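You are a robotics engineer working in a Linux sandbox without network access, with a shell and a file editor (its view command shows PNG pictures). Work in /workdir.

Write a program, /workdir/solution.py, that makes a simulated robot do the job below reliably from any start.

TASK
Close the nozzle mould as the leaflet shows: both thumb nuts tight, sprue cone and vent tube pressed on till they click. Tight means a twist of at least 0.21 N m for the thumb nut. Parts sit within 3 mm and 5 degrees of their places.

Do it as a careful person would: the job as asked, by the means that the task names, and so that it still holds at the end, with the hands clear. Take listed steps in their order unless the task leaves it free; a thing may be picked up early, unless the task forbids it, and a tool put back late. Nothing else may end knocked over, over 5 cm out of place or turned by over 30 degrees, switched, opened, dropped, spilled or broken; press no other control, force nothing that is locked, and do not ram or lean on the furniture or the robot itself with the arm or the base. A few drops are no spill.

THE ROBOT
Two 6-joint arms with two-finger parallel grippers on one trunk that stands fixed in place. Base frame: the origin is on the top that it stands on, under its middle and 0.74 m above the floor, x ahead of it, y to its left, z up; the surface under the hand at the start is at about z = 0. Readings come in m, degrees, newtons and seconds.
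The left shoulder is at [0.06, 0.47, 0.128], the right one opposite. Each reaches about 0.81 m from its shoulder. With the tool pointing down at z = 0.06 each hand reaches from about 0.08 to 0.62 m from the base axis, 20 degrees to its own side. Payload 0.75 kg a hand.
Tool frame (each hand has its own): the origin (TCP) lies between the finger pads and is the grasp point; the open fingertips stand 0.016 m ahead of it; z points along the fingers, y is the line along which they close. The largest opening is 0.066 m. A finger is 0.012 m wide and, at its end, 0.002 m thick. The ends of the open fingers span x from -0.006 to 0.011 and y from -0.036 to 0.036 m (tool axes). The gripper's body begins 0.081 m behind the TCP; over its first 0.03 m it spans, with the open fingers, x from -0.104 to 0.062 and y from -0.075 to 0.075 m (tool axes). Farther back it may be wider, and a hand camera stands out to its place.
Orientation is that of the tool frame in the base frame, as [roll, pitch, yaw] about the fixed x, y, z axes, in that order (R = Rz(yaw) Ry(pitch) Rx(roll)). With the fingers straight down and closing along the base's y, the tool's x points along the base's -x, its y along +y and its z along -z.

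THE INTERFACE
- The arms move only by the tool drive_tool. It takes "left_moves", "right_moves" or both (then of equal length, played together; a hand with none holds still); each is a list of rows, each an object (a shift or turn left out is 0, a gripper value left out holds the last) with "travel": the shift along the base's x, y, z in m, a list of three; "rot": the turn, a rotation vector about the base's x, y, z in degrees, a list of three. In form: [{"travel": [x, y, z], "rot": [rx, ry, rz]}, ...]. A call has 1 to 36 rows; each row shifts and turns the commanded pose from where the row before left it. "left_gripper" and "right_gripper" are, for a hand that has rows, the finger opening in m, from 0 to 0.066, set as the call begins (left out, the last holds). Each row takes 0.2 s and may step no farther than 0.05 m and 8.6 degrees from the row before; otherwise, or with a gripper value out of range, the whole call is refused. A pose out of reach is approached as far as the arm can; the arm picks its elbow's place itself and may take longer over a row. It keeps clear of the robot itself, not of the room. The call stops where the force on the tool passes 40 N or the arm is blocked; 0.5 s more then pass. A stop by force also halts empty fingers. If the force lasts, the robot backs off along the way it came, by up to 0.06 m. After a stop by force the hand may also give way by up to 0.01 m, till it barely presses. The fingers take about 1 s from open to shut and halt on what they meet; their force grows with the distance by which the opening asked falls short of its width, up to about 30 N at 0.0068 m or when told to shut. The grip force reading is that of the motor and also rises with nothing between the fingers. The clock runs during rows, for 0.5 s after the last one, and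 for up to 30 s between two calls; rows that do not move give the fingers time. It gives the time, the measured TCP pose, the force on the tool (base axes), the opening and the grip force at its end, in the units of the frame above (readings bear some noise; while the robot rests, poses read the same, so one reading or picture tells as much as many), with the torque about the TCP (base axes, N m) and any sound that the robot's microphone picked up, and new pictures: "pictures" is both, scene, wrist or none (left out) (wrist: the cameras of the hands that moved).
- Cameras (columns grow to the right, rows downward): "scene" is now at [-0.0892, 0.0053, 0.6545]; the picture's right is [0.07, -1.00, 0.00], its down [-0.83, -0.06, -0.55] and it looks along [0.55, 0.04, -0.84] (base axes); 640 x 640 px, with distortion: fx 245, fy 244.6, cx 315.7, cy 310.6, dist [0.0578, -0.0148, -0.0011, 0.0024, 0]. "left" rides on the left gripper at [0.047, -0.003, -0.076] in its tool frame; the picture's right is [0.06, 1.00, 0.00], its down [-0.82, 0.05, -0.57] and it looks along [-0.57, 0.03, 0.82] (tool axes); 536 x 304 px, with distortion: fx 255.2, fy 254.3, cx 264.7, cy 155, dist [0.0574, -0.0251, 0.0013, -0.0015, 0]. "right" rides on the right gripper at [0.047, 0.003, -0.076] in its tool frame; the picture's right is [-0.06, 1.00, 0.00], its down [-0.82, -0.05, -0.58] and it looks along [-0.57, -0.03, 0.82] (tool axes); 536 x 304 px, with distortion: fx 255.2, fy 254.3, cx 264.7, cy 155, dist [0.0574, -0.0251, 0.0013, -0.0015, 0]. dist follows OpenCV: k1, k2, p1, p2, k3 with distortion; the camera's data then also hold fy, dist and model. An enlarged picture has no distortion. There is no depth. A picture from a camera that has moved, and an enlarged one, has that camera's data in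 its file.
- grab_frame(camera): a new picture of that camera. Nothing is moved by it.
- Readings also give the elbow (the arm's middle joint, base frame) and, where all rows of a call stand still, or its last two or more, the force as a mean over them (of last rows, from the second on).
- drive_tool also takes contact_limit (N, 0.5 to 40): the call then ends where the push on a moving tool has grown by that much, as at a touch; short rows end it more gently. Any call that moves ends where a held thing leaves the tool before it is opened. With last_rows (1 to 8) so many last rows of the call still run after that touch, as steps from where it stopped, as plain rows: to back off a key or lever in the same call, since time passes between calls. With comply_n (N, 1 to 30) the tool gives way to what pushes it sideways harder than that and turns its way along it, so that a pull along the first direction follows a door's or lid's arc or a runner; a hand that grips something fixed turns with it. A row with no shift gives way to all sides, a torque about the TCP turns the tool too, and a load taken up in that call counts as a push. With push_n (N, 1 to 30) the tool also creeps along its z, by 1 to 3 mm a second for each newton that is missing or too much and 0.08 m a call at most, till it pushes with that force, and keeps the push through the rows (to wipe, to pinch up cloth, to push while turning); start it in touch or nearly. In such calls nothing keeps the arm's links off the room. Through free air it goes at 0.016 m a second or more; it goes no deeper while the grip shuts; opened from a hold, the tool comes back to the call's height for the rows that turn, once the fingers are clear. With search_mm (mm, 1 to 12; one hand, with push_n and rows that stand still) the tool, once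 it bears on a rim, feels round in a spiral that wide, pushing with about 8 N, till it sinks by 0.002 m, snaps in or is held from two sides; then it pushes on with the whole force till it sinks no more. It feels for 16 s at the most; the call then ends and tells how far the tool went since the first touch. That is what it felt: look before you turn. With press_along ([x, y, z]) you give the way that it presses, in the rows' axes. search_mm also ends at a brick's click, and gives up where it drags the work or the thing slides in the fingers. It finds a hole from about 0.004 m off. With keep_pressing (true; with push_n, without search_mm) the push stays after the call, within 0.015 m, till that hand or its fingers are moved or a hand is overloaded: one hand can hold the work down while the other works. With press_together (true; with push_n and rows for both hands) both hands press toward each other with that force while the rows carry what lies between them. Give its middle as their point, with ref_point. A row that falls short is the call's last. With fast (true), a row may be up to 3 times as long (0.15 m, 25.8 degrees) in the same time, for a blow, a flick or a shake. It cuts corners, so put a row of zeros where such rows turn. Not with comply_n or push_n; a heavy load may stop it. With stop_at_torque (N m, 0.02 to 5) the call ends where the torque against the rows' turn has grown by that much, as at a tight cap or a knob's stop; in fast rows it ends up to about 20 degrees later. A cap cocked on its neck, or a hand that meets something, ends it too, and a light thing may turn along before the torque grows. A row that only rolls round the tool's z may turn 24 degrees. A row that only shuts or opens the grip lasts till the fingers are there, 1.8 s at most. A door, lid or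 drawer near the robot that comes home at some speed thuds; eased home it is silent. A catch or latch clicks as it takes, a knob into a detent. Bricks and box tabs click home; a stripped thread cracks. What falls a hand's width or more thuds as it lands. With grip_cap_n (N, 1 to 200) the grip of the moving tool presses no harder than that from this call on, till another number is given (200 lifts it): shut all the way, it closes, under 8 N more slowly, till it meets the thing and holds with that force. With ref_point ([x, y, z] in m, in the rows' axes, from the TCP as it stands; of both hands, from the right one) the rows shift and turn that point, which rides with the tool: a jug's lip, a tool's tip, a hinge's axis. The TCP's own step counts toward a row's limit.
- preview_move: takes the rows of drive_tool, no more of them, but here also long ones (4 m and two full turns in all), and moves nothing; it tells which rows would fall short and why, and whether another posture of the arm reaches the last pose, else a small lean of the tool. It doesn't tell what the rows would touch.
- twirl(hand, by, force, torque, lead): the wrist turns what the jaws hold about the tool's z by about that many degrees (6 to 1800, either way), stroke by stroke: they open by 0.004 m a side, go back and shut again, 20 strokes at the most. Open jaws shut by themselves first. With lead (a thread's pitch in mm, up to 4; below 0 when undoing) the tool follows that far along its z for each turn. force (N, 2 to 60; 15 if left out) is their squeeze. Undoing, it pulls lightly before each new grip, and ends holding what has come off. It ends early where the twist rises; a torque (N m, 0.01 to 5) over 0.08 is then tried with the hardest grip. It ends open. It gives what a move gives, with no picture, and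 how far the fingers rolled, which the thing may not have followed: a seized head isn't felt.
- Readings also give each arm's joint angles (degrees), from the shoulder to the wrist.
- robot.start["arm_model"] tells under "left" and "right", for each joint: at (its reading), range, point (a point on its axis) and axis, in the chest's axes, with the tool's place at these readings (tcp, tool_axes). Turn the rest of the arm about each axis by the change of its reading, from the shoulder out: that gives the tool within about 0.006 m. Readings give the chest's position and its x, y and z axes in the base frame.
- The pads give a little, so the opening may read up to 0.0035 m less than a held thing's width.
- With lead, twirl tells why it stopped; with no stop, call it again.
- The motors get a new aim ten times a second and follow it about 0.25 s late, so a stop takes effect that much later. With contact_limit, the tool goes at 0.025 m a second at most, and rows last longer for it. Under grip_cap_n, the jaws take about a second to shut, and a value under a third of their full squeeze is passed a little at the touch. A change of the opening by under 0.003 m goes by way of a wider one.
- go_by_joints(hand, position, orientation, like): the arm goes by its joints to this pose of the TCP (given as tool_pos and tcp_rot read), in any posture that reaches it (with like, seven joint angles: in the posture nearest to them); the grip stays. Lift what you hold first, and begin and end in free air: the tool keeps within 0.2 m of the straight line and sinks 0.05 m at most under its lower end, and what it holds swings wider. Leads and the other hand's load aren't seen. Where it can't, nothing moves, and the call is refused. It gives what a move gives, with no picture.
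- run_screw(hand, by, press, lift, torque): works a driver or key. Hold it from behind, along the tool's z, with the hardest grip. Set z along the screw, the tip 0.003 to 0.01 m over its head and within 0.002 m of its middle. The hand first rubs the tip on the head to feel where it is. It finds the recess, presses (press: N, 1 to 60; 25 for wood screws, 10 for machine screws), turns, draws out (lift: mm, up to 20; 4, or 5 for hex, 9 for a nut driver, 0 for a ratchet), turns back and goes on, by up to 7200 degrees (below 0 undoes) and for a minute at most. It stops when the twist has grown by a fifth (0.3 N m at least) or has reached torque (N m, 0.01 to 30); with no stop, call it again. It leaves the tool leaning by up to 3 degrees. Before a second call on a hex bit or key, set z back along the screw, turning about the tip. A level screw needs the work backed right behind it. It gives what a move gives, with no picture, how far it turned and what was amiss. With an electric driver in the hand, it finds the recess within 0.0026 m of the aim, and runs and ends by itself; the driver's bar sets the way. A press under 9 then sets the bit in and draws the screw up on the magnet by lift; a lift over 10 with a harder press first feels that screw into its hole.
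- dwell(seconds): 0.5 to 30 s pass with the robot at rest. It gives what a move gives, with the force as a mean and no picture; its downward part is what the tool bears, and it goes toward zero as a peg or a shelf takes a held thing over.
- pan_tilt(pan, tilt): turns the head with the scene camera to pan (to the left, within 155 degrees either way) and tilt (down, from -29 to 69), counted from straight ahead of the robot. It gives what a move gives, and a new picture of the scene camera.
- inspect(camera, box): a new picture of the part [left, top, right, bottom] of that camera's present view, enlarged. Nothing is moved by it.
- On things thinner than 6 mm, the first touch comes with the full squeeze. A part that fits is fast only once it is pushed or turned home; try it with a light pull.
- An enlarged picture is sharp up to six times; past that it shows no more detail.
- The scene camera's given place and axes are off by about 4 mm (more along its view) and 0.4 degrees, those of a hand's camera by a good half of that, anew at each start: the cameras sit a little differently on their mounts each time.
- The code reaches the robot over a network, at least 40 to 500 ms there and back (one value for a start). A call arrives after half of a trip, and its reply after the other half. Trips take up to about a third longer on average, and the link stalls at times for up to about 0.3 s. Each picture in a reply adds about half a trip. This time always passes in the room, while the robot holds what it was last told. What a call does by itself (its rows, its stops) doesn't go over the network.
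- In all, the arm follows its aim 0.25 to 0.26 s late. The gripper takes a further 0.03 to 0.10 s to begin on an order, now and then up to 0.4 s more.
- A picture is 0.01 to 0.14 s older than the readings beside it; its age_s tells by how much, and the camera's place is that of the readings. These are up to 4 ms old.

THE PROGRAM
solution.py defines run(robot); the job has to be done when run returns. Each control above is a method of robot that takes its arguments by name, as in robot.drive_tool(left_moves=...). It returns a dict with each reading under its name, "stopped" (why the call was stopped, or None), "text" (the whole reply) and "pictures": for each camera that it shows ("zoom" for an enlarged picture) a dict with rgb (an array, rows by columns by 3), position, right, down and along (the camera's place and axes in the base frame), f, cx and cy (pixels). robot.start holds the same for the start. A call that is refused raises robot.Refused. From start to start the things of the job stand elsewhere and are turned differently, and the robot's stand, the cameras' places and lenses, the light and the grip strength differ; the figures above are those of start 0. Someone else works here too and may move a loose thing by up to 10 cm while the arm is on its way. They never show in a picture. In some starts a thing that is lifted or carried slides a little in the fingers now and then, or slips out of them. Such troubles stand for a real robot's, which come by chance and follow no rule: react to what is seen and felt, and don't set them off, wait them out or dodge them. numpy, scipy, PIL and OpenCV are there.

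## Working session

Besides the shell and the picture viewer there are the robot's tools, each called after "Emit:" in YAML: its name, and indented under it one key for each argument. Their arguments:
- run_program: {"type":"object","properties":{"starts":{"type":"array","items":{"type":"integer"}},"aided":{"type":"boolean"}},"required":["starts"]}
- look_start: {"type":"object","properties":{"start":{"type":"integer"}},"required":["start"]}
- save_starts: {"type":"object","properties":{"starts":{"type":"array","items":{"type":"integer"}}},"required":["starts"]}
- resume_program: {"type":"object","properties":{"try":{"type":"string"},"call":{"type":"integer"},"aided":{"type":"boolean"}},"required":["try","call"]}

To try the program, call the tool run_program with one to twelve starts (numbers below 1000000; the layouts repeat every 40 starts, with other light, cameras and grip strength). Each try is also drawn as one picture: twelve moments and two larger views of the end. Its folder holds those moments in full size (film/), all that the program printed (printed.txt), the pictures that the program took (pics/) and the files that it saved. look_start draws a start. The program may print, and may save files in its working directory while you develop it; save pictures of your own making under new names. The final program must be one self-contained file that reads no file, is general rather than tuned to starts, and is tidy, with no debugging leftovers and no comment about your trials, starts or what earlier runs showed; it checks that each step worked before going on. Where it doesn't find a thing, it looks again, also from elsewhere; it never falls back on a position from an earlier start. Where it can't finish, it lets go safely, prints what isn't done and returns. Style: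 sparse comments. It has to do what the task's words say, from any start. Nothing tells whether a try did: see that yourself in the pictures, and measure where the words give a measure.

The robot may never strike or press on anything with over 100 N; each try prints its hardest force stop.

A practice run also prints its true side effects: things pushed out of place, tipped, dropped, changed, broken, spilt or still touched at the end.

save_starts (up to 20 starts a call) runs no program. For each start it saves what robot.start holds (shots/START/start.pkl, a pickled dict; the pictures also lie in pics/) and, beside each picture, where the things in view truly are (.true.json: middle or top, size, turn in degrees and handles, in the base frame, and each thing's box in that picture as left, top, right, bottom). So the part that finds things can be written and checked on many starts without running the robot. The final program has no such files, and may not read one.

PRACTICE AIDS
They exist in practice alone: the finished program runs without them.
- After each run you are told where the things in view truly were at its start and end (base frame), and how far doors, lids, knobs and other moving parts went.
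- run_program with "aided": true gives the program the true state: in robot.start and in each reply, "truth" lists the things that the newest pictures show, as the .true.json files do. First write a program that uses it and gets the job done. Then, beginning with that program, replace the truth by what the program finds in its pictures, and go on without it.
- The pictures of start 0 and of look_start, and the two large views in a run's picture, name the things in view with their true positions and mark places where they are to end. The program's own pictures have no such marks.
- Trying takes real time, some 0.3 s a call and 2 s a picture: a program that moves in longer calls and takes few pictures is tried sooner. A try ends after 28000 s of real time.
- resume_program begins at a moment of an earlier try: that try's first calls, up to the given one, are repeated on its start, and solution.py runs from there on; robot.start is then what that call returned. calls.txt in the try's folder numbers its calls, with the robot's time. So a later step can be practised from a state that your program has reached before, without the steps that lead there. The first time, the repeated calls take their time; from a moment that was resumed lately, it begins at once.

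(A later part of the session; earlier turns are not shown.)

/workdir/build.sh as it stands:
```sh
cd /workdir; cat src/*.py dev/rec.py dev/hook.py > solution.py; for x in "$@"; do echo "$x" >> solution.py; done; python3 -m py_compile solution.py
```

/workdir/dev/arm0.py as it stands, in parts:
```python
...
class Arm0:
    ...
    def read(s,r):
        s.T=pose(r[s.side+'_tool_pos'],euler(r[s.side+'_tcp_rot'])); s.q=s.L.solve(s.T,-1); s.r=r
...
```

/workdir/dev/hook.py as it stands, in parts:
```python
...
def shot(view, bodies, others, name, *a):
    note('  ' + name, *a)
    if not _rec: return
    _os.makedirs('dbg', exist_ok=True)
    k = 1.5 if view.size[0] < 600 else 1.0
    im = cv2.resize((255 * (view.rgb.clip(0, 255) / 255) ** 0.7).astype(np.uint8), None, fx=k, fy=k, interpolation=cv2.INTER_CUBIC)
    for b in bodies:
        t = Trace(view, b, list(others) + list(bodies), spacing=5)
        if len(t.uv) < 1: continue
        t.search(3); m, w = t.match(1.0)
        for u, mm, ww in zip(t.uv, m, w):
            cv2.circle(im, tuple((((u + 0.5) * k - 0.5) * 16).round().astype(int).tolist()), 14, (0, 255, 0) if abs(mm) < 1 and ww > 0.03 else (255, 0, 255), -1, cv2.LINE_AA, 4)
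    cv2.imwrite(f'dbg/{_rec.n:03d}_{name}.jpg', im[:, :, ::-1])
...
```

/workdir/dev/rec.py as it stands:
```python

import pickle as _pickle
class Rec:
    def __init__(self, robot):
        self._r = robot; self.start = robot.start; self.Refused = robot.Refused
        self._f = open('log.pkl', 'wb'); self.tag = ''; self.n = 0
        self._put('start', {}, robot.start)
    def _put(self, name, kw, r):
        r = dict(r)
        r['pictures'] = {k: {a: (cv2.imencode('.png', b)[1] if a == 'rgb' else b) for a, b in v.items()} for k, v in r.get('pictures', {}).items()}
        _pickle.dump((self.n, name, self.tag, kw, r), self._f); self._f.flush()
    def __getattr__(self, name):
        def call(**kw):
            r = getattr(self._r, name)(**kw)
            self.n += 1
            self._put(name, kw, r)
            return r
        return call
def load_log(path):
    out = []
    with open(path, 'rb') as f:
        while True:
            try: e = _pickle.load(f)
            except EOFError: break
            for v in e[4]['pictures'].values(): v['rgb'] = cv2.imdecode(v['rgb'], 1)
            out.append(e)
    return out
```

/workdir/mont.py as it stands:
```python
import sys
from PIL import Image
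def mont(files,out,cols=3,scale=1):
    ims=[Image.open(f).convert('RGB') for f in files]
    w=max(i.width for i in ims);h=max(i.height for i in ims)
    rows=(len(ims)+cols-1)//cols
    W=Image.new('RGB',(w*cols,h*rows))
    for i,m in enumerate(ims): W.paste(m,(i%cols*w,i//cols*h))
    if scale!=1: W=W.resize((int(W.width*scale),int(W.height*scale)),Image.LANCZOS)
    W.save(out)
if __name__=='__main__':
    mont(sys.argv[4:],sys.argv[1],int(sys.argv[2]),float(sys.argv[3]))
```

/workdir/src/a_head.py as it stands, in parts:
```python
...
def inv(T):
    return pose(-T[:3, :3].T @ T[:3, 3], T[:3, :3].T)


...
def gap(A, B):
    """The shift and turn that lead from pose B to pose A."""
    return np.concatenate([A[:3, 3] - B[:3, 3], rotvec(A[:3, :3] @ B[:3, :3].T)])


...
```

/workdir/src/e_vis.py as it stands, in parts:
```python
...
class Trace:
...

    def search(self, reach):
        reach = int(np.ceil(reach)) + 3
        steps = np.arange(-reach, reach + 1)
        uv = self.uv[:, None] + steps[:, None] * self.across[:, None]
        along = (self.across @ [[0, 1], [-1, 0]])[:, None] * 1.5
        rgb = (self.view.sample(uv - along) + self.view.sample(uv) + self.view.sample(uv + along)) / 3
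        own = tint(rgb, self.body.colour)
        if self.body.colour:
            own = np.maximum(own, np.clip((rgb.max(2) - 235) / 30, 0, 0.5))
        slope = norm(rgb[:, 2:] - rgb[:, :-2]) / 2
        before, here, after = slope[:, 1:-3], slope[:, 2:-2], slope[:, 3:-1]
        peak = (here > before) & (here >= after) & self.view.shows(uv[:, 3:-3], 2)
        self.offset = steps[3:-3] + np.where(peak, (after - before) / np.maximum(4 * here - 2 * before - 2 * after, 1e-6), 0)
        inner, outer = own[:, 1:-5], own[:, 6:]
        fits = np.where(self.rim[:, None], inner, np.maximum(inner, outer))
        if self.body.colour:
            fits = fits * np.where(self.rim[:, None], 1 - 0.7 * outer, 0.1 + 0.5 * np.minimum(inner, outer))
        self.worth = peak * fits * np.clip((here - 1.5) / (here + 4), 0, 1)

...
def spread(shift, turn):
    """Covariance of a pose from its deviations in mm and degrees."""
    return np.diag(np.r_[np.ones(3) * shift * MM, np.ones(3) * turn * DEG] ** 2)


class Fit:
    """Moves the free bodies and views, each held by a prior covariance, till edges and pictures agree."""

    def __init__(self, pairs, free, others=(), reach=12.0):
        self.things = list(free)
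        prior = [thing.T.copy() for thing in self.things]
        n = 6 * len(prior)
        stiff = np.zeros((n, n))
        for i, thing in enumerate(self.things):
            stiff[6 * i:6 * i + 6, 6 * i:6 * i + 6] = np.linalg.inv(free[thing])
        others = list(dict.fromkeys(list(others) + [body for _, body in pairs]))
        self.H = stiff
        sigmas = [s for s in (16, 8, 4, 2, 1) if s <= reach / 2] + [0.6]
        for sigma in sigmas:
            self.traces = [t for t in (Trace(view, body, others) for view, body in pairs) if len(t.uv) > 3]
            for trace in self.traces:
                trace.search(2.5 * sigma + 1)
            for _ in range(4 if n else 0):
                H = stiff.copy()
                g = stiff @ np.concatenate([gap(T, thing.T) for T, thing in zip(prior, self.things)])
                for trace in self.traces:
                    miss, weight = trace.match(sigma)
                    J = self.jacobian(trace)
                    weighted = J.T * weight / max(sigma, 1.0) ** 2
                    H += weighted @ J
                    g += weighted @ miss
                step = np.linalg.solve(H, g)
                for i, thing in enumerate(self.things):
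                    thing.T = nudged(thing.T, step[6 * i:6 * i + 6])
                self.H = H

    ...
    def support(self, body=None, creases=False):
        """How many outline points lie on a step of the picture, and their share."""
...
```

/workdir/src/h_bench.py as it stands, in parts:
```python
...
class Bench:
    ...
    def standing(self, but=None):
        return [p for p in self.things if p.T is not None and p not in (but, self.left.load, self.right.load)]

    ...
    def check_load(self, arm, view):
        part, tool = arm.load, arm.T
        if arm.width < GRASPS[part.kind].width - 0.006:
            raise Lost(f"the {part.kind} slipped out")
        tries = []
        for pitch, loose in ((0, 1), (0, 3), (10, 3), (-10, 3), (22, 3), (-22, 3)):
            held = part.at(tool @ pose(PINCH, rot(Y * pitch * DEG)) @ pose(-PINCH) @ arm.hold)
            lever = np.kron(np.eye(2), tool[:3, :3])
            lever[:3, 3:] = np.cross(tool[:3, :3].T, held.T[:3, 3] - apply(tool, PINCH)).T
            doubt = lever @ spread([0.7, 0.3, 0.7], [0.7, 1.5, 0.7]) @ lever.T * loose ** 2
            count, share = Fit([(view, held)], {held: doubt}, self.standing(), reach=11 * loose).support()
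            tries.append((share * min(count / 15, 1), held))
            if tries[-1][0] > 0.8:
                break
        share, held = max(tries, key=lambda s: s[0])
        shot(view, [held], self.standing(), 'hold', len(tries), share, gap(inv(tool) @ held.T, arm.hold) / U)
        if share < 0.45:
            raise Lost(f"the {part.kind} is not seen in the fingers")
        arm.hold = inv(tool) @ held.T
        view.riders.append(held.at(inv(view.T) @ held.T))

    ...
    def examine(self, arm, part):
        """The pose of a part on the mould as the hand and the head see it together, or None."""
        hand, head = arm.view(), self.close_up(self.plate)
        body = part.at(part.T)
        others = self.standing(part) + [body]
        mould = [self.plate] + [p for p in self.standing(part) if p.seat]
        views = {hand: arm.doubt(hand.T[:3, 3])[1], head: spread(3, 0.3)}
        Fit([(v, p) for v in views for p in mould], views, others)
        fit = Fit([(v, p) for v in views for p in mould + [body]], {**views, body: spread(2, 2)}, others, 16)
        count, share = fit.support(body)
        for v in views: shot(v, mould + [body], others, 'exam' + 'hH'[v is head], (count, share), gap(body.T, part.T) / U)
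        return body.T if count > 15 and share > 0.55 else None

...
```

```bash
cd /workdir; for s in 14 21 2; do grep -E "SEATED|examH" runs/011_start$s/notes.txt | cut -c1-150; grep hold runs/011_start$s/notes.txt | tail -4; done; grep -E "gauge|====" runs/011_start14/notes.txt | cut -c1-120;  python3 mont.py /tmp/m.png 2 0.8 $(for s in 14 21 2; do ls runs/011_start$s/dbg/*hold.jpg | tail -2; done)
```

```text
41   examH [137 0.93] [0.01 0.38 0.24 0.07 -0.05 0.19]
41 SEATED core [0.46 0.56 0.24 0.05 0.07 -0.02]
60   examH [311 0.91] [0.10 0.04 0.20 0.08 -0.23 -0.20]
60 SEATED far half [-0.12 -0.62 0.20 0.23 0.08 -0.11]
78   examH [269 0.85] [0.06 0.37 -0.00 0.22 0.25 -0.42]
78 SEATED near half [0.01 0.07 -0.00 0.24 -0.22 -0.15]
109   hold 6 0.47 [-3.2 -0.17 -0.28 0.21 -5.2 0.26]
110   hold 6 0.48 [2.3 0.25 0.35 -0.31 3.9 -0.40]
111   hold 6 0.48 [4.1 -0.04 -0.19 0.02 6.6 -0.13]
112   hold 6 0.36 [-4.0 -0.04 0.36 0.12 -6.2 0.29]
60   examH [136 0.92] [0.03 -0.10 0.30 -0.02 -0.02 0.03]
60 SEATED core [0.46 0.54 0.30 0.02 -0.02 -0.12]
78   examH [306 0.90] [0.22 0.07 0.18 0.10 -0.29 -0.22]
78 SEATED far half [0.36 -1.6 0.18 0.29 0.10 0.01]
97   examH [263 0.84] [0.13 0.34 -0.08 0.23 0.04 -0.27]
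97 SEATED near half [-0.50 -0.47 -0.08 0.04 -0.23 0.09]
108   hold 6 0.73 [-6.1 3.3 -2.6 -4.4 -8.4 -1.3]
109   hold 3 0.90 [6.2 -3.2 2.3 4.1 8.5 1.3]
122   hold 1 0.98 [0.21 0.01 0.04 0.05 -0.09 0.09]
124   hold 6 0.45 [3.2 0.23 -0.35 -0.39 4.9 -0.30]
41   examH [129 0.98] [0.12 0.09 0.33 -0.16 -0.14 -0.03]
41 SEATED core [0.56 0.64 0.33 0.15 -0.16 -0.02]
62   examH [285 0.90] [0.32 0.17 0.11 0.14 -0.41 -0.22]
62 SEATED far half [0.43 -0.36 0.11 0.41 0.14 -0.14]
80   examH [219 0.83] [0.04 0.13 0.21 0.21 0.15 -0.53]
80 SEATED near half [0.33 -0.24 0.21 0.15 -0.20 -0.40]
95   hold 1 0.95 [0.04 -0.01 -0.06 0.02 0.02 -0.01]
96   hold 1 0.96 [0.10 -0.00 -0.10 0.01 0.05 -0.06]
109   hold 1 0.98 [-0.10 -0.18 0.14 0.36 -0.18 -0.09]
111   hold 6 0.44 [0.12 0.00 -0.08 -0.04 0.17 0.00]
22 ===== core 51.1
34 gauge [1.6 0.47 31.8 0.37 -0.44 0.11] aim [-0.00 0.04 28.0] F [0.72 -0.63 2.1] []
35 gauge [0.75 -0.27 20.3 0.05 -0.03 0.11] aim [0.01 -0.02 18.9] F [-0.02 -0.38 1.5] []
36 gauge [0.52 0.51 8.4 0.08 -0.32 -0.20] aim [-0.07 -0.01 7.1] F [0.25 -0.40 2.4] []
37 gauge [0.84 0.55 -0.20 0.13 -0.08 -0.20] aim [-0.12 0.01 -2.0] F [0.12 -0.67 4.9] []
41 ===== far half 102.7
52 gauge [0.93 1.2 58.9 0.28 0.08 -0.19] aim [-0.09 1.4 57.9] F [1.1 -0.89 0.84] []
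53 gauge [0.01 2.5 21.2 -0.01 0.05 0.08] aim [0.04 1.6 20.8] F [0.94 -1.2 1.2] []
54 gauge [-0.27 -2.0 10.9 0.15 0.18 0.05] aim [-0.03 -1.9 12.0] F [3.1 -2.9 -0.44] []
55 gauge [0.21 -0.61 0.92 0.37 0.14 0.07] aim [-0.10 -1.9 -0.21] F [1.2 -0.98 1.3] []
56 gauge [-0.08 -0.72 0.33 0.18 0.32 0.08] aim [-0.11 0.09 -1.3] F [-3.5 3.3 2.6] []
60 ===== near half 156.4
70 gauge [0.49 3.9 64.1 -0.19 -0.18 0.29] aim [0.08 4.1 64.2] F [0.87 -1.0 1.0] []
71 gauge [0.22 4.9 21.2 0.11 -0.22 -0.38] aim [0.03 4.1 21.0] F [0.58 -1.1 1.1] []
72 gauge [-0.30 0.18 12.2 0.07 0.19 0.02] aim [-0.06 0.06 11.8] F [0.22 -1.4 1.2] []
73 gauge [-0.46 0.05 0.31 0.13 0.29 0.22] aim [0.03 0.26 0.23] F [0.67 -1.1 2.7] []
74 gauge [-0.37 0.13 0.30 0.01 0.09 0.27] aim [0.10 0.01 -1.9] F [-0.14 0.11 2.6] []
78 ===== right clip 205.9
109 gauge [2.5 -0.52 94.6 -0.08 -5.2 -0.30] aim [1.6 -0.17 90.3] F [0.93 -1.0 2.3] []
110 gauge [-2.8 -1.2 65.3 0.08 4.1 0.26] aim [-1.2 0.24 66.8] F [-5.4 7.7 -2.5] []
111 gauge [-2.9 0.69 54.4 -0.26 7.2 0.17] aim [-3.0 -0.04 58.3] F [6.4 -9.0 0.07] []
```

View /tmp/m.png

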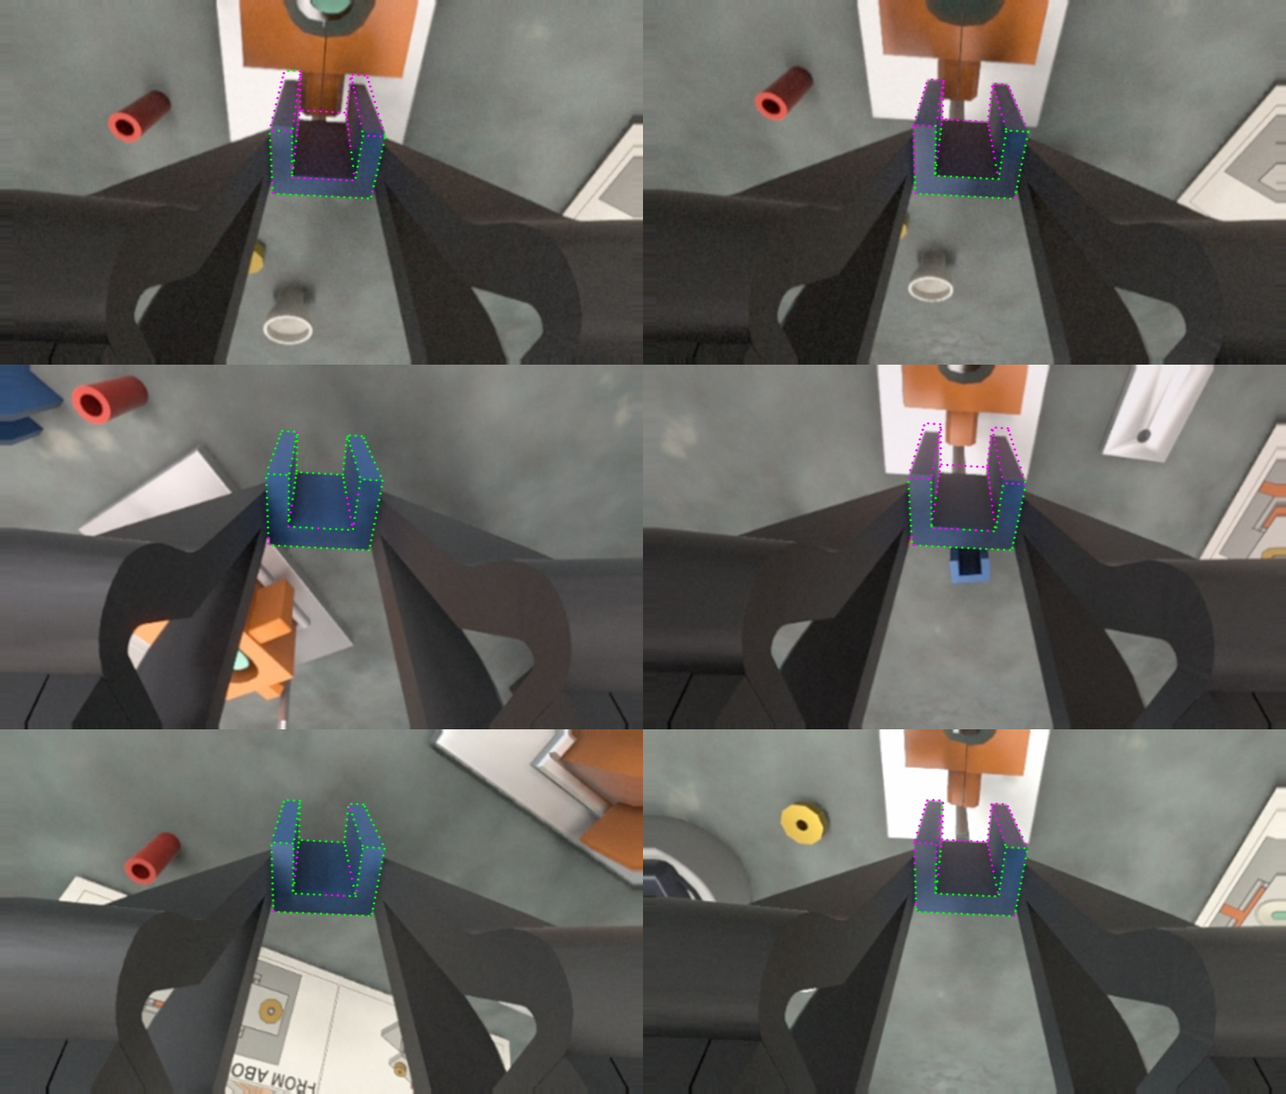

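```bash
cd /workdir && d=runs/011_start21/dbg; python3 mont.py /tmp/m.png 2 0.8 $d/108_hold.jpg $d/109_hold.jpg $d/097_examh.jpg $d/097_examH.jpg; grep -E "^(10[0-9]|11[0-9]) " runs/011_start21/notes.txt | cut -c1-200 | head -30
```

```text
101   look blur 4.5 [-0.12 0.44 -2.5 -0.25 0.04 -0.06] {clip:[47 0.73] nut:[8 0.89]} []
101 pick clip [1.4 -0.85 -59.1]
102   look blur 3.7 [0.24 -0.14 -0.74 0.06 0.21 -0.03] {clip:[76 0.89]} []
102 pick clip [-0.34 -1.2 -23.3]
103   look blur 3.4 [-0.01 -0.03 -0.19 0.04 0.04 0.02] {clip:[94 0.93]} []
103 pick clip [-0.60 -0.72 -1.5]
104 gripped 30.2 31.3 33.7
105   hold 1 0.85 [0.31 -0.14 -0.49 0.22 -0.03 -0.00]
105   look blur 3.7 [0.05 -0.00 0.15 -0.07 -0.05 0.05] {clip:[61 0.78] tube:[15 1.0] nut:[15 0.75]} []
108   hold 6 0.73 [-6.1 3.3 -2.6 -4.4 -8.4 -1.3]
108   look blur 3.9 [0.58 0.05 0.97 0.03 -0.01 0.02] {plate:[25 0.57] clip:[60 0.91] tube:[38 0.97] cone:[30 0.91]} []
109   hold 3 0.90 [6.2 -3.2 2.3 4.1 8.5 1.3]
109   look blur 3.5 [-0.09 0.25 0.29 0.02 0.19 0.02] {plate:[58 0.95] tube:[23 0.96] cone:[23 0.88]} []
112   look blur 3.4 [0.56 -0.13 0.80 0.06 -0.03 -0.05] {plate:[24 0.55] clip:[36 0.59] tube:[42 0.98] cone:[53 0.88]} []
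117   look blur 3.7 [-0.21 -0.03 -0.15 -0.06 0.28 -0.01] {plate:[72 0.59] half:[62 0.79] core:[14 1.0] clip:[64 0.94] tube:[50 1.0]} []
117 pick clip [0.72 2.7 -58.9]
118   look blur 2.4 [-0.53 -0.06 0.29 0.01 0.04 -0.09] {plate:[92 0.79] half:[43 0.86] clip:[80 0.94] tube:[54 0.93]} []
118 pick clip [0.42 1.2 -22.6]
119   look blur 2.1 [-0.31 -0.07 0.14 -0.10 0.06 -0.06] {plate:[97 0.98] half:[23 0.96] clip:[99 0.98] tube:[35 0.95]} []
119 pick clip [0.22 1.4 0.34]
```

View /tmp/m.png

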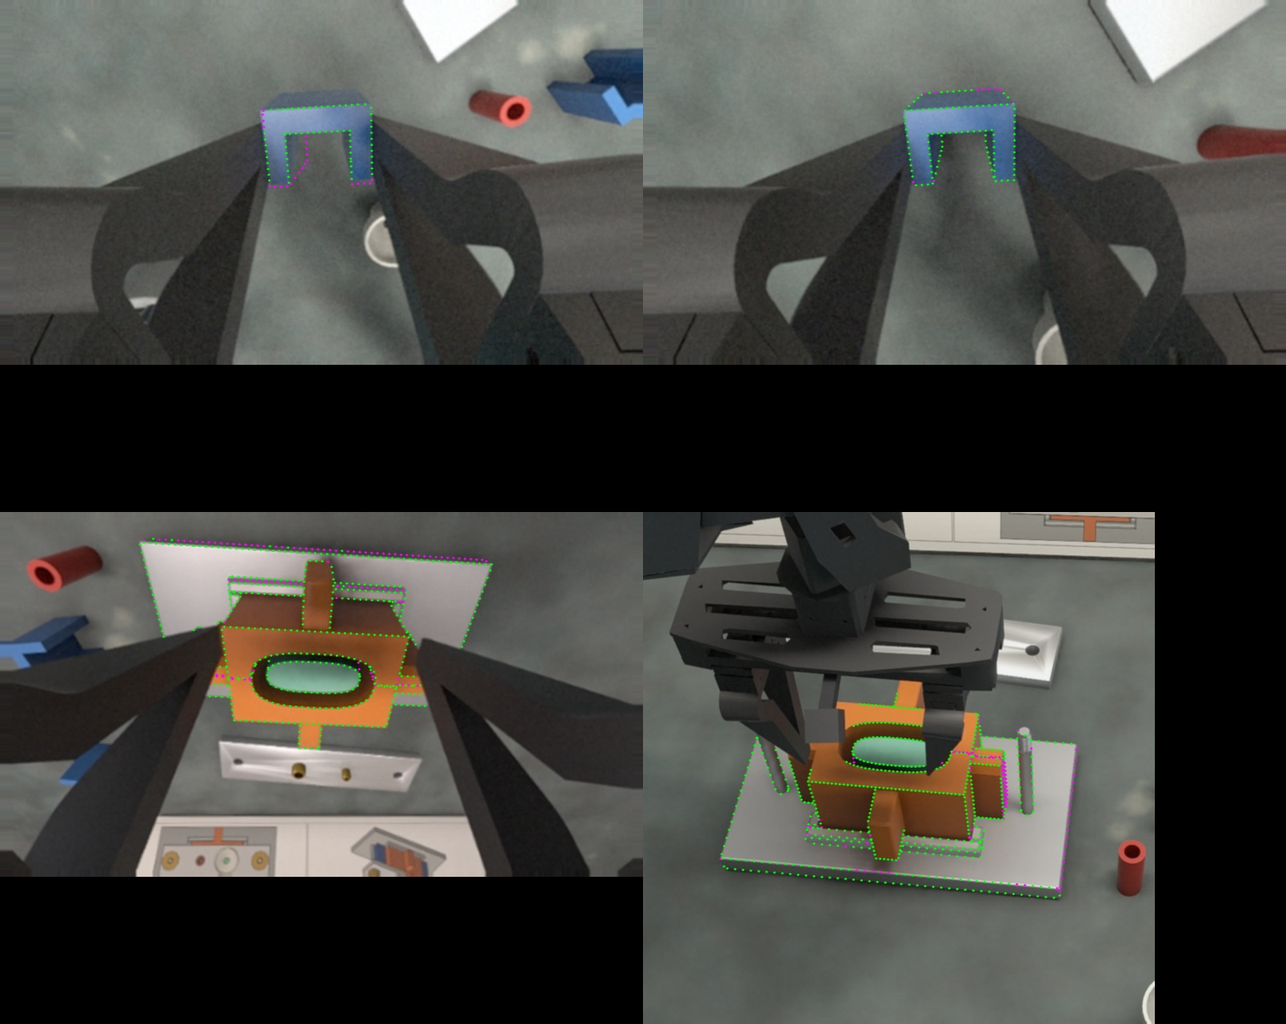

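```bash
cd /workdir && cat > dev/ed.py <<'E'
def sub(f,a,b):
    f='/workdir/src/'+[x for x in __import__('os').listdir('/workdir/src') if x.startswith(f)][0]
    s=open(f).read(); assert s.count(a)>=1,(f,a); open(f,'w').write(s.replace(a,b,1))
def between(f,a,b,new):
    f='/workdir/src/'+[x for x in __import__('os').listdir('/workdir/src') if x.startswith(f)][0]
    s=open(f).read(); i=s.index(a); j=len(s) if b is None else s.index(b,i); open(f,'w').write(s[:i]+new+s[j:])
E
python3 - <<'E'
exec(open('/workdir/dev/ed.py').read())
sub('e','def search(self, reach):','def search(self, reach, lax=0.0):')
sub('e','np.clip((rgb.max(2) - 235) / 30, 0, 0.5))','np.clip((rgb.max(2) - 235) / 30, lax, 0.5))')
sub('e','others=(), reach=12.0):','others=(), reach=12.0, lax=0.0):')
sub('e','trace.search(2.5 * sigma + 1)','trace.search(2.5 * sigma + 1, lax)')
between('h','''            count, share = Fit([(view, held)]''','''        if share < 0.45:''','''            count, share = Fit([(view, held)], {held: doubt}, self.standing(), 11 * loose, 0.3).support()
            tries.append((count ** 0.5 * share * (1 if loose == 1 else 0.88), share, held))
            if share > 0.8 and count > 15:
                break
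        _, share, held = max(tries, key=lambda s: s[0])
        shot(view, [held], self.standing(), 'hold', len(tries), share, gap(inv(tool) @ held.T, arm.hold) / U)
''')
sub('h','body: spread(2, 2)}, others, 16)','body: spread(2, 2)}, others, 16, 0.25)')
E
sed -i 's/t.search(3); m, w/t.search(3, 0.25); m, w/' dev/hook.py
sh build.sh STRICT=True
```

```text
(no output)
```

Emit:
run_program:
  starts: [14,2]
  aided: true

```text
start 14: the program ran to its end; ended at 1464 s after 306 calls; force stops 0; side effects: none; picture: runs/012_start14/film.png
truly, at the start (base frame, m): oval core middle [0.217, 0.009, 0.025], turned 151.0 degrees; mould half middle [0.303, 0.379, 0.028], turned 72.0 degrees; flange clip middle [0.371, -0.084, 0.022], turned 168.0 degrees; mould half middle [0.104, 0.176, 0.028], turned 89.0 degrees; flange clip middle [0.399, 0.007, 0.022], turned 84.0 degrees; mould lid middle [0.414, 0.417, 0.01], turned 99.0 degrees; thumb nut middle [0.278, -0.061, 0.008], turned 73.0 degrees; thumb nut middle [0.537, -0.202, 0.008], turned 133.0 degrees; sprue cone middle [0.316, -0.121, 0.019], turned -179.0 degrees; vent tube middle [0.229, 0.063, 0.02], turned -23.0 degrees; mould base plate middle [0.33, 0.15, 0.048], turned -90.0 degrees; leaflet middle [0.638, 0.174, 0.133], turned -96.0 degrees
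truly, at the end (base frame, m): mould half middle [0.303, 0.15, 0.042], turned 90.0 degrees; flange clip middle [0.33, 0.088, 0.036], turned -90.0 degrees; mould half middle [0.357, 0.15, 0.042], turned -90.0 degrees; flange clip middle [0.33, 0.21, 0.036], turned 90.0 degrees; mould lid middle [0.331, 0.149, 0.084], turned -90.0 degrees; thumb nut middle [0.33, 0.228, 0.098], turned 107.0 degrees; thumb nut middle [0.33, 0.071, 0.086], turned -38.0 degrees; sprue cone middle [0.331, 0.168, 0.104], turned -111.0 degrees; vent tube middle [0.33, 0.122, 0.102], turned 52.0 degrees; spoke cross middle [0.39, -0.895, 0.006], turned -45.0 degrees

start 2: the program ran to its end; ended at 950 s after 211 calls; force stops 0; side effects: none; picture: runs/012_start2/film.png
truly, at the start (base frame, m): oval core middle [0.213, -0.064, 0.025], turned -170.0 degrees; mould half middle [0.085, 0.287, 0.028], turned 30.0 degrees; flange clip middle [0.207, 0.326, 0.022], turned 151.0 degrees; mould half middle [0.263, 0.43, 0.028], turned 79.0 degrees; flange clip middle [0.343, -0.152, 0.022], turned 26.0 degrees; mould lid middle [0.394, 0.315, 0.01], turned -91.0 degrees; thumb nut middle [0.218, -0.005, 0.008], turned -46.0 degrees; thumb nut middle [0.114, 0.052, 0.008], turned -22.0 degrees; sprue cone middle [0.087, -0.083, 0.019], turned 158.0 degrees; vent tube middle [0.412, -0.066, 0.02], turned 152.0 degrees; mould base plate middle [0.23, 0.15, 0.048], turned -90.0 degrees; leaflet middle [0.558, 0.096, 0.133], turned -90.0 degrees
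truly, at the end (base frame, m): mould half middle [0.257, 0.15, 0.042], turned -90.0 degrees; flange clip middle [0.231, 0.21, 0.036], turned 90.0 degrees; mould half middle [0.203, 0.15, 0.042], turned 90.0 degrees; flange clip middle [0.23, 0.089, 0.036], turned -90.0 degrees; mould lid middle [0.231, 0.15, 0.08], turned -90.0 degrees; thumb nut middle [0.23, 0.071, 0.091], turned -9.0 degrees; thumb nut middle [0.164, -0.011, 0.008], turned -24.0 degrees; sprue cone middle [0.087, -0.083, 0.019], turned 158.0 degrees; vent tube middle [0.412, -0.066, 0.02], turned 152.0 degrees; mould base plate middle [0.23, 0.15, 0.048], turned -90.0 degrees; spoke cross middle [0.29, -0.895, 0.006], turned -45.0 degrees; leaflet middle [0.558, 0.096, 0.133], turned -90.0 degrees
left nut: the nut is not where it was
Stopped: the nut is not where it was. Not done: left nut, sprue cone, vent tube
```

```bash
cd /workdir; for s in 14 2; do echo START $s; sed -n '/===== right clip/,$p' runs/012_start$s/notes.txt | grep -E "gauge|====|SEATED|twirl [0-9]|  head|relay|gripped" | cut -c1-330; done
```

```text
START 14
80 ===== right clip 208.7
80 relay right clip [0.16 0.03] 0.10
92 gripped 30.5 31.3 22.0
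107 gripped 30.5 31.3 22.2
111 gauge [-1.7 -0.22 91.8 0.13 -0.28 0.08] aim [-1.4 0.01 90.1] F [0.61 -0.62 2.3] []
112 gauge [0.45 1.00 66.2 -0.13 0.04 0.04] aim [1.1 0.02 67.0] F [1.0 -1.4 2.3] []
113 gauge [1.4 0.36 59.7 0.24 -0.16 0.09] aim [1.1 0.04 58.0] F [0.83 -0.40 1.8] []
114 gauge [1.3 -0.13 39.4 0.21 -0.08 -0.01] aim [1.1 0.03 40.0] F [1.0 -1.3 2.3] []
115 gauge [1.1 0.22 0.68 0.03 0.30 -0.26] aim [-0.11 -0.00 -1.9] F [0.98 -2.2 10.1] []
119 SEATED right clip [1.2 0.44 -0.06 0.12 0.25 -0.32]
119 ===== left clip 335.0
125 gripped 30.5 31.3 22.2
129 gauge [-2.6 -0.89 93.0 -0.26 0.26 0.02] aim [-1.4 0.02 90.1] F [0.59 -0.75 2.1] []
130 gauge [0.54 -1.2 68.3 -0.07 0.23 -0.19] aim [1.1 0.02 67.0] F [0.39 -0.88 2.4] []
131 gauge [0.68 -0.97 59.0 0.01 0.22 -0.15] aim [1.1 0.05 58.0] F [0.66 -0.65 2.6] []
132 gauge [-0.22 -0.14 41.4 -0.21 0.11 0.27] aim [1.0 -0.01 40.0] F [0.87 -0.65 2.4] []
133 gauge [-0.85 -0.40 0.51 -0.27 0.31 0.32] aim [-0.14 0.03 -2.0] F [0.65 -0.95 8.0] []
137 SEATED left clip [0.02 -0.07 0.06 -0.11 0.09 -0.19]
137 ===== lid 388.2
144 gripped 49.7 49.9 21.6
150   head [202 0.87] [161 0.81] [0.12 -0.16 -0.18 0.02 0.01 0.00]
150 gauge [-0.92 -1.7 37.5 -0.43 0.29 -0.02] aim [0.00 0.01 39.2] F [-4.5 5.0 -3.9] []
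152   head [207 0.90] [165 0.85] [-0.01 -0.01 -0.31 0.00 -0.02 0.00]
152 gauge [0.20 0.82 31.5 0.11 -0.31 -0.11] aim [0.01 -0.01 30.2] F [0.45 -0.68 -0.25] []
154   head [207 0.92] [147 0.81] [0.02 0.01 -0.16 0.04 0.01 -0.01]
154 gauge [-0.05 0.28 18.7 0.06 -0.25 -0.14] aim [0.02 0.01 18.2] F [0.54 -0.34 0.35] []
156   head [215 0.97] [146 0.80] [0.18 0.09 0.10 -0.12 0.01 0.07]
156 gauge [0.39 1.1 3.5 -0.16 -4.6 0.06] aim [0.37 -0.13 -1.9] F [-1.1 2.1 12.6] []
158   head [213 0.97] [143 0.79] [0.05 0.09 0.02 0.05 -0.02 -0.03]
158 gauge [0.41 0.93 3.7 -0.06 -4.7 0.05] aim [0.46 -0.11 -5.8] F [-5.4 6.5 14.8] []
160   head [213 0.97] [144 0.79] [0.08 0.07 0.03 0.00 -0.01 0.01]
160 gauge [0.36 0.93 3.7 -0.10 -4.7 0.01] aim [0.38 -0.14 -10.7] F [-6.5 7.7 22.9] []
162   head [191 0.89] [146 0.80] [0.27 -0.10 0.19 -0.11 0.04 0.09]
162 gauge [0.70 1.0 -0.33 0.06 0.12 0.02] aim [-0.86 -0.12 -14.4] F [-5.3 6.6 23.0] []
166 SEATED lid [0.65 0.87 -0.15 0.07 0.02 0.02]
166 ===== right nut 457.0
166 relay right nut [0.16 0.03] 0.10
173 gripped 29.0 28.5 21.7
188 gripped 29.3 28.5 22.2
192 gauge [-0.14 -0.98 30.8 -0.21 0.21 -0.03] aim [0.01 0.01 29.1] F [0.82 -0.75 2.2] []
193 gauge [0.48 -0.38 22.6 -0.15 0.04 -0.03] aim [-0.06 -0.01 20.2] F [0.96 -1.2 2.2] []
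194 gauge [0.05 -0.42 11.5 -0.16 0.06 0.03] aim [-0.02 0.00 10.2] F [0.96 -1.2 2.6] []
195 twirl 622.3 [-0.36 0.15 5.9 -0.11 -0.95 150.3] 0.07 [fingers rolled: 382.0 strokes: 5]
198 twirl 690.3 [-0.37 0.93 4.2 0.24 -1.4 154.1] 0.05 [fingers rolled: 480.0 strokes: 8]
201 twirl 752.9 [-0.80 -0.49 1.7 -0.15 -1.3 157.9] 0.05 [fingers rolled: 363.0 strokes: 7]
204 twirl 815.8 [-0.25 0.53 -2.6 -0.23 -0.91 150.3] 0.05 [fingers rolled: 910.0 strokes: 6]
207 twirl 894.3 [0.41 -1.2 -4.7 0.30 0.94 -44.8] 0.07 [fingers rolled: 598.0 strokes: 7 stopped: the twist at the wrist rose to the torque asked for]
214 SEATED right nut [0.41 0.26 -0.23 -1.4 -0.37 -47.5]
214 ===== left nut 905.0
221 gripped 29.3 28.5 22.1
225 gauge [1.8 -0.86 31.2 -0.31 -0.26 -0.22] aim [-0.04 0.00 29.2] F [2.3 -2.0 1.5] []
226 gauge [1.4 -0.76 20.5 -0.06 -0.02 -0.35] aim [0.02 0.01 20.2] F [1.1 -0.29 2.1] []
227 gauge [-1.1 2.0 26.4 0.18 0.57 0.19] aim [0.02 0.01 29.2] F [0.52 -0.18 -4.7] []
228 gauge [1.1 -0.38 21.4 -0.37 -0.33 -0.21] aim [0.00 -0.01 20.2] F [0.91 -0.59 2.2] []
229 gauge [0.29 1.0 10.8 -0.41 0.02 -0.30] aim [-0.02 0.01 10.2] F [0.11 -0.03 2.1] []
230 twirl 1013.4 [0.35 -0.31 11.7 0.52 -2.1 164.0] 0.05 [fingers rolled: 871.0 strokes: 8]
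233 twirl 1077.4 [-3.3 0.94 13.4 0.26 -2.7 165.3] 0.07 [fingers rolled: 720.0 strokes: 5]
236 twirl 1147.7 [-4.9 0.64 15.8 0.44 -2.6 163.8] 0.07 [fingers rolled: 720.0 strokes: 5]
239 twirl 1212.5 [1.5 -0.18 14.0 -0.92 -2.9 165.5] 0.07 [fingers rolled: 540.0 strokes: 4]
242 twirl 1277.6 [-1.5 0.19 14.6 0.13 -3.8 168.3] 0.04 [fingers rolled: 421.0 strokes: 7]
249 SEATED left nut [1.2 1.1 8.0 0.61 -3.9 163.9]
249 ===== sprue cone 1288.1
249 relay right cone [0.16 0.03] 0.10
255 gripped 41.0 42.1 22.1
270 gripped 40.1 42.1 22.1
274 gauge [-0.24 0.72 24.9 0.26 -0.83 0.11] aim [-0.16 0.14 23.0] F [0.77 -0.16 2.1] []
275 gauge [-0.02 -0.26 15.4 -0.39 -0.29 -0.03] aim [0.05 0.12 14.0] F [0.74 -0.82 3.1] []
276 gauge [-1.0 0.26 6.0 1.9 -0.67 0.08] aim [0.49 1.2 3.1] F [-0.46 -0.92 11.9] [heard: snap]
277 gauge [-1.1 0.19 5.8 2.1 -0.79 -0.03] aim [0.47 1.5 -0.94] F [-0.33 -0.68 12.4] []
278 gauge [-0.95 0.55 5.7 3.4 -1.2 -0.16] aim [0.36 2.3 -3.6] F [-3.6 3.0 16.1] []
279 gauge [-0.75 0.88 5.5 3.8 -1.5 -0.08] aim [-0.27 2.7 -6.6] F [-4.9 4.0 19.3] []
280 gauge [-0.64 1.0 5.4 4.2 -1.6 -0.24] aim [-0.48 3.3 -7.0] F [-4.0 4.1 19.7] []
284 SEATED sprue cone [-1.3 0.04 6.4 4.3 0.13 -0.19]
284 ===== vent tube 1397.7
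290 gripped 14.9 15.6 22.1
294 gauge [0.42 -0.67 24.5 -0.27 -0.37 -0.26] aim [-0.00 -0.28 23.2] F [0.68 -0.81 2.9] []
295 gauge [-0.57 -0.56 14.2 -0.03 -0.21 -0.42] aim [-0.34 0.16 14.2] F [0.77 -0.95 3.1] []
296 gauge [-0.70 -0.42 4.5 -0.22 -0.01 0.28] aim [0.21 -0.16 2.1] F [0.38 -0.45 3.9] []
297 gauge [-0.99 -0.06 3.4 0.94 -1.6 -0.33] aim [0.66 0.68 -1.9] F [-0.89 0.18 11.6] [heard: snap]
298 gauge [-1.2 -0.16 3.8 1.6 -2.5 -0.35] aim [1.2 1.1 -5.6] F [-0.85 0.40 17.3] []
299 gauge [-1.1 -0.06 3.4 2.2 -3.1 -0.22] aim [2.0 1.6 -9.9] F [-3.4 2.4 19.5] []
300 gauge [-1.2 0.14 3.8 2.5 -3.4 -0.20] aim [1.8 1.4 -9.6] F [-3.8 3.0 20.1] []
304 SEATED vent tube [-0.86 0.30 2.4 2.9 -2.5 -0.28]
START 2
78 ===== right clip 221.8
78 relay right clip [0.34 -0.00] 0.10
92 gripped 30.2 31.3 30.3
108 gripped 30.2 31.3 31.3
112 gauge [0.37 0.93 91.7 0.13 -0.35 -0.12] aim [-1.4 0.02 90.0] F [0.20 -0.81 2.4] []
113 gauge [0.79 1.1 67.3 -0.09 0.12 -0.09] aim [1.1 -0.00 67.0] F [0.24 -0.44 2.2] []
114 gauge [-0.16 0.49 58.4 0.23 -0.04 0.27] aim [1.1 0.05 58.0] F [0.10 -0.57 1.6] []
115 gauge [0.67 -0.24 40.7 0.15 -0.22 -0.09] aim [1.3 -0.01 40.0] F [0.87 -0.76 2.3] []
116 gauge [0.37 0.16 0.65 0.02 -0.10 0.14] aim [-0.12 0.01 -2.0] F [-0.20 0.30 8.7] []
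120 SEATED right clip [0.40 0.50 0.08 0.39 0.22 0.33]
120 ===== left clip 364.4
120 relay left clip [0.31 0.32] 0.10
126 gripped 30.2 31.3 30.6
139 gripped 30.2 31.3 31.0
143 gauge [-2.5 0.26 91.2 -0.15 0.18 0.11] aim [-1.5 0.02 90.0] F [0.43 -0.45 2.4] []
144 gauge [2.2 0.57 69.2 0.11 -0.09 -0.11] aim [1.1 -0.02 67.0] F [0.13 -0.30 2.5] []
145 gauge [0.73 -0.11 59.7 -0.08 0.27 0.38] aim [1.1 0.05 58.0] F [0.37 -0.32 2.5] []
146 gauge [1.2 -0.65 39.8 -0.13 0.44 -0.26] aim [1.0 -0.05 40.0] F [0.32 -0.70 2.3] []
147 gauge [-0.72 -0.59 0.47 0.15 1.0 -0.33] aim [-0.68 0.21 -2.0] F [-1.1 1.8 11.7] []
151 SEATED left clip [0.16 -0.91 0.10 -0.14 0.17 -0.37]
151 ===== lid 454.0
158 gripped 49.6 49.9 31.0
163   head [200 0.89] [144 0.78] [-0.40 0.01 -0.18 0.03 -0.21 -0.07]
163 gauge [1.3 -0.53 40.6 -0.12 -0.08 -0.14] aim [-0.06 -0.05 39.3] F [0.75 -1.9 0.16] []
165   head [199 0.90] [140 0.79] [-0.24 0.08 -0.14 -0.00 -0.12 -0.02]
165 gauge [0.43 -0.61 29.5 0.04 -0.11 0.03] aim [0.01 0.00 30.2] F [0.81 -0.35 0.45] []
167   head [194 0.91] [136 0.79] [-0.10 0.16 0.02 0.09 -0.02 -0.01]
167 gauge [-0.41 0.50 19.1 0.31 -0.16 -0.12] aim [0.13 0.12 17.9] F [0.46 -0.94 0.93] []
169   head [162 0.91] [139 0.79] [0.11 0.09 0.19 0.11 0.01 -0.02]
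169 gauge [0.45 0.58 -0.17 -0.02 -0.06 0.08] aim [-0.02 -0.07 -2.0] F [0.16 -0.73 0.66] []
173 SEATED lid [0.38 0.71 -0.15 0.29 0.03 0.05]
173 ===== right nut 510.4
181 gripped 29.0 28.5 31.2
185 gauge [1.8 -0.36 31.2 -0.42 -0.31 -0.13] aim [0.14 -0.01 29.0] F [0.41 -1.1 2.5] []
186 gauge [-0.58 0.77 21.3 -0.35 -0.29 -0.26] aim [0.07 -0.02 20.1] F [0.13 -0.22 1.9] []
187 gauge [-0.60 0.76 11.3 -0.10 -0.03 0.24] aim [-0.00 -0.02 10.2] F [0.12 0.26 1.6] []
188 twirl 620.7 [-8.9 -1.4 8.0 2.5 -2.6 137.5] 0.07 [fingers rolled: 581.0 strokes: 5]
191 twirl 693.3 [-6.6 0.28 8.8 3.0 -3.6 127.8] 0.07 [fingers rolled: 192.0 strokes: 4]
194 twirl 767.9 [-5.8 -1.7 9.2 2.8 -4.0 127.4] 0.07 [fingers rolled: 193.0 strokes: 4]
197 twirl 843.5 [-7.1 3.4 14.6 2.0 -4.5 151.6] 0.07 [fingers rolled: 334.0 strokes: 4]
200 twirl 920.9 [-7.9 0.82 8.5 1.3 -5.4 145.2] 0.07 [fingers rolled: 169.0 strokes: 4]
207 SEATED right nut [0.24 0.72 2.4 0.38 0.29 149.6]
207 ===== left nut 932.7
```

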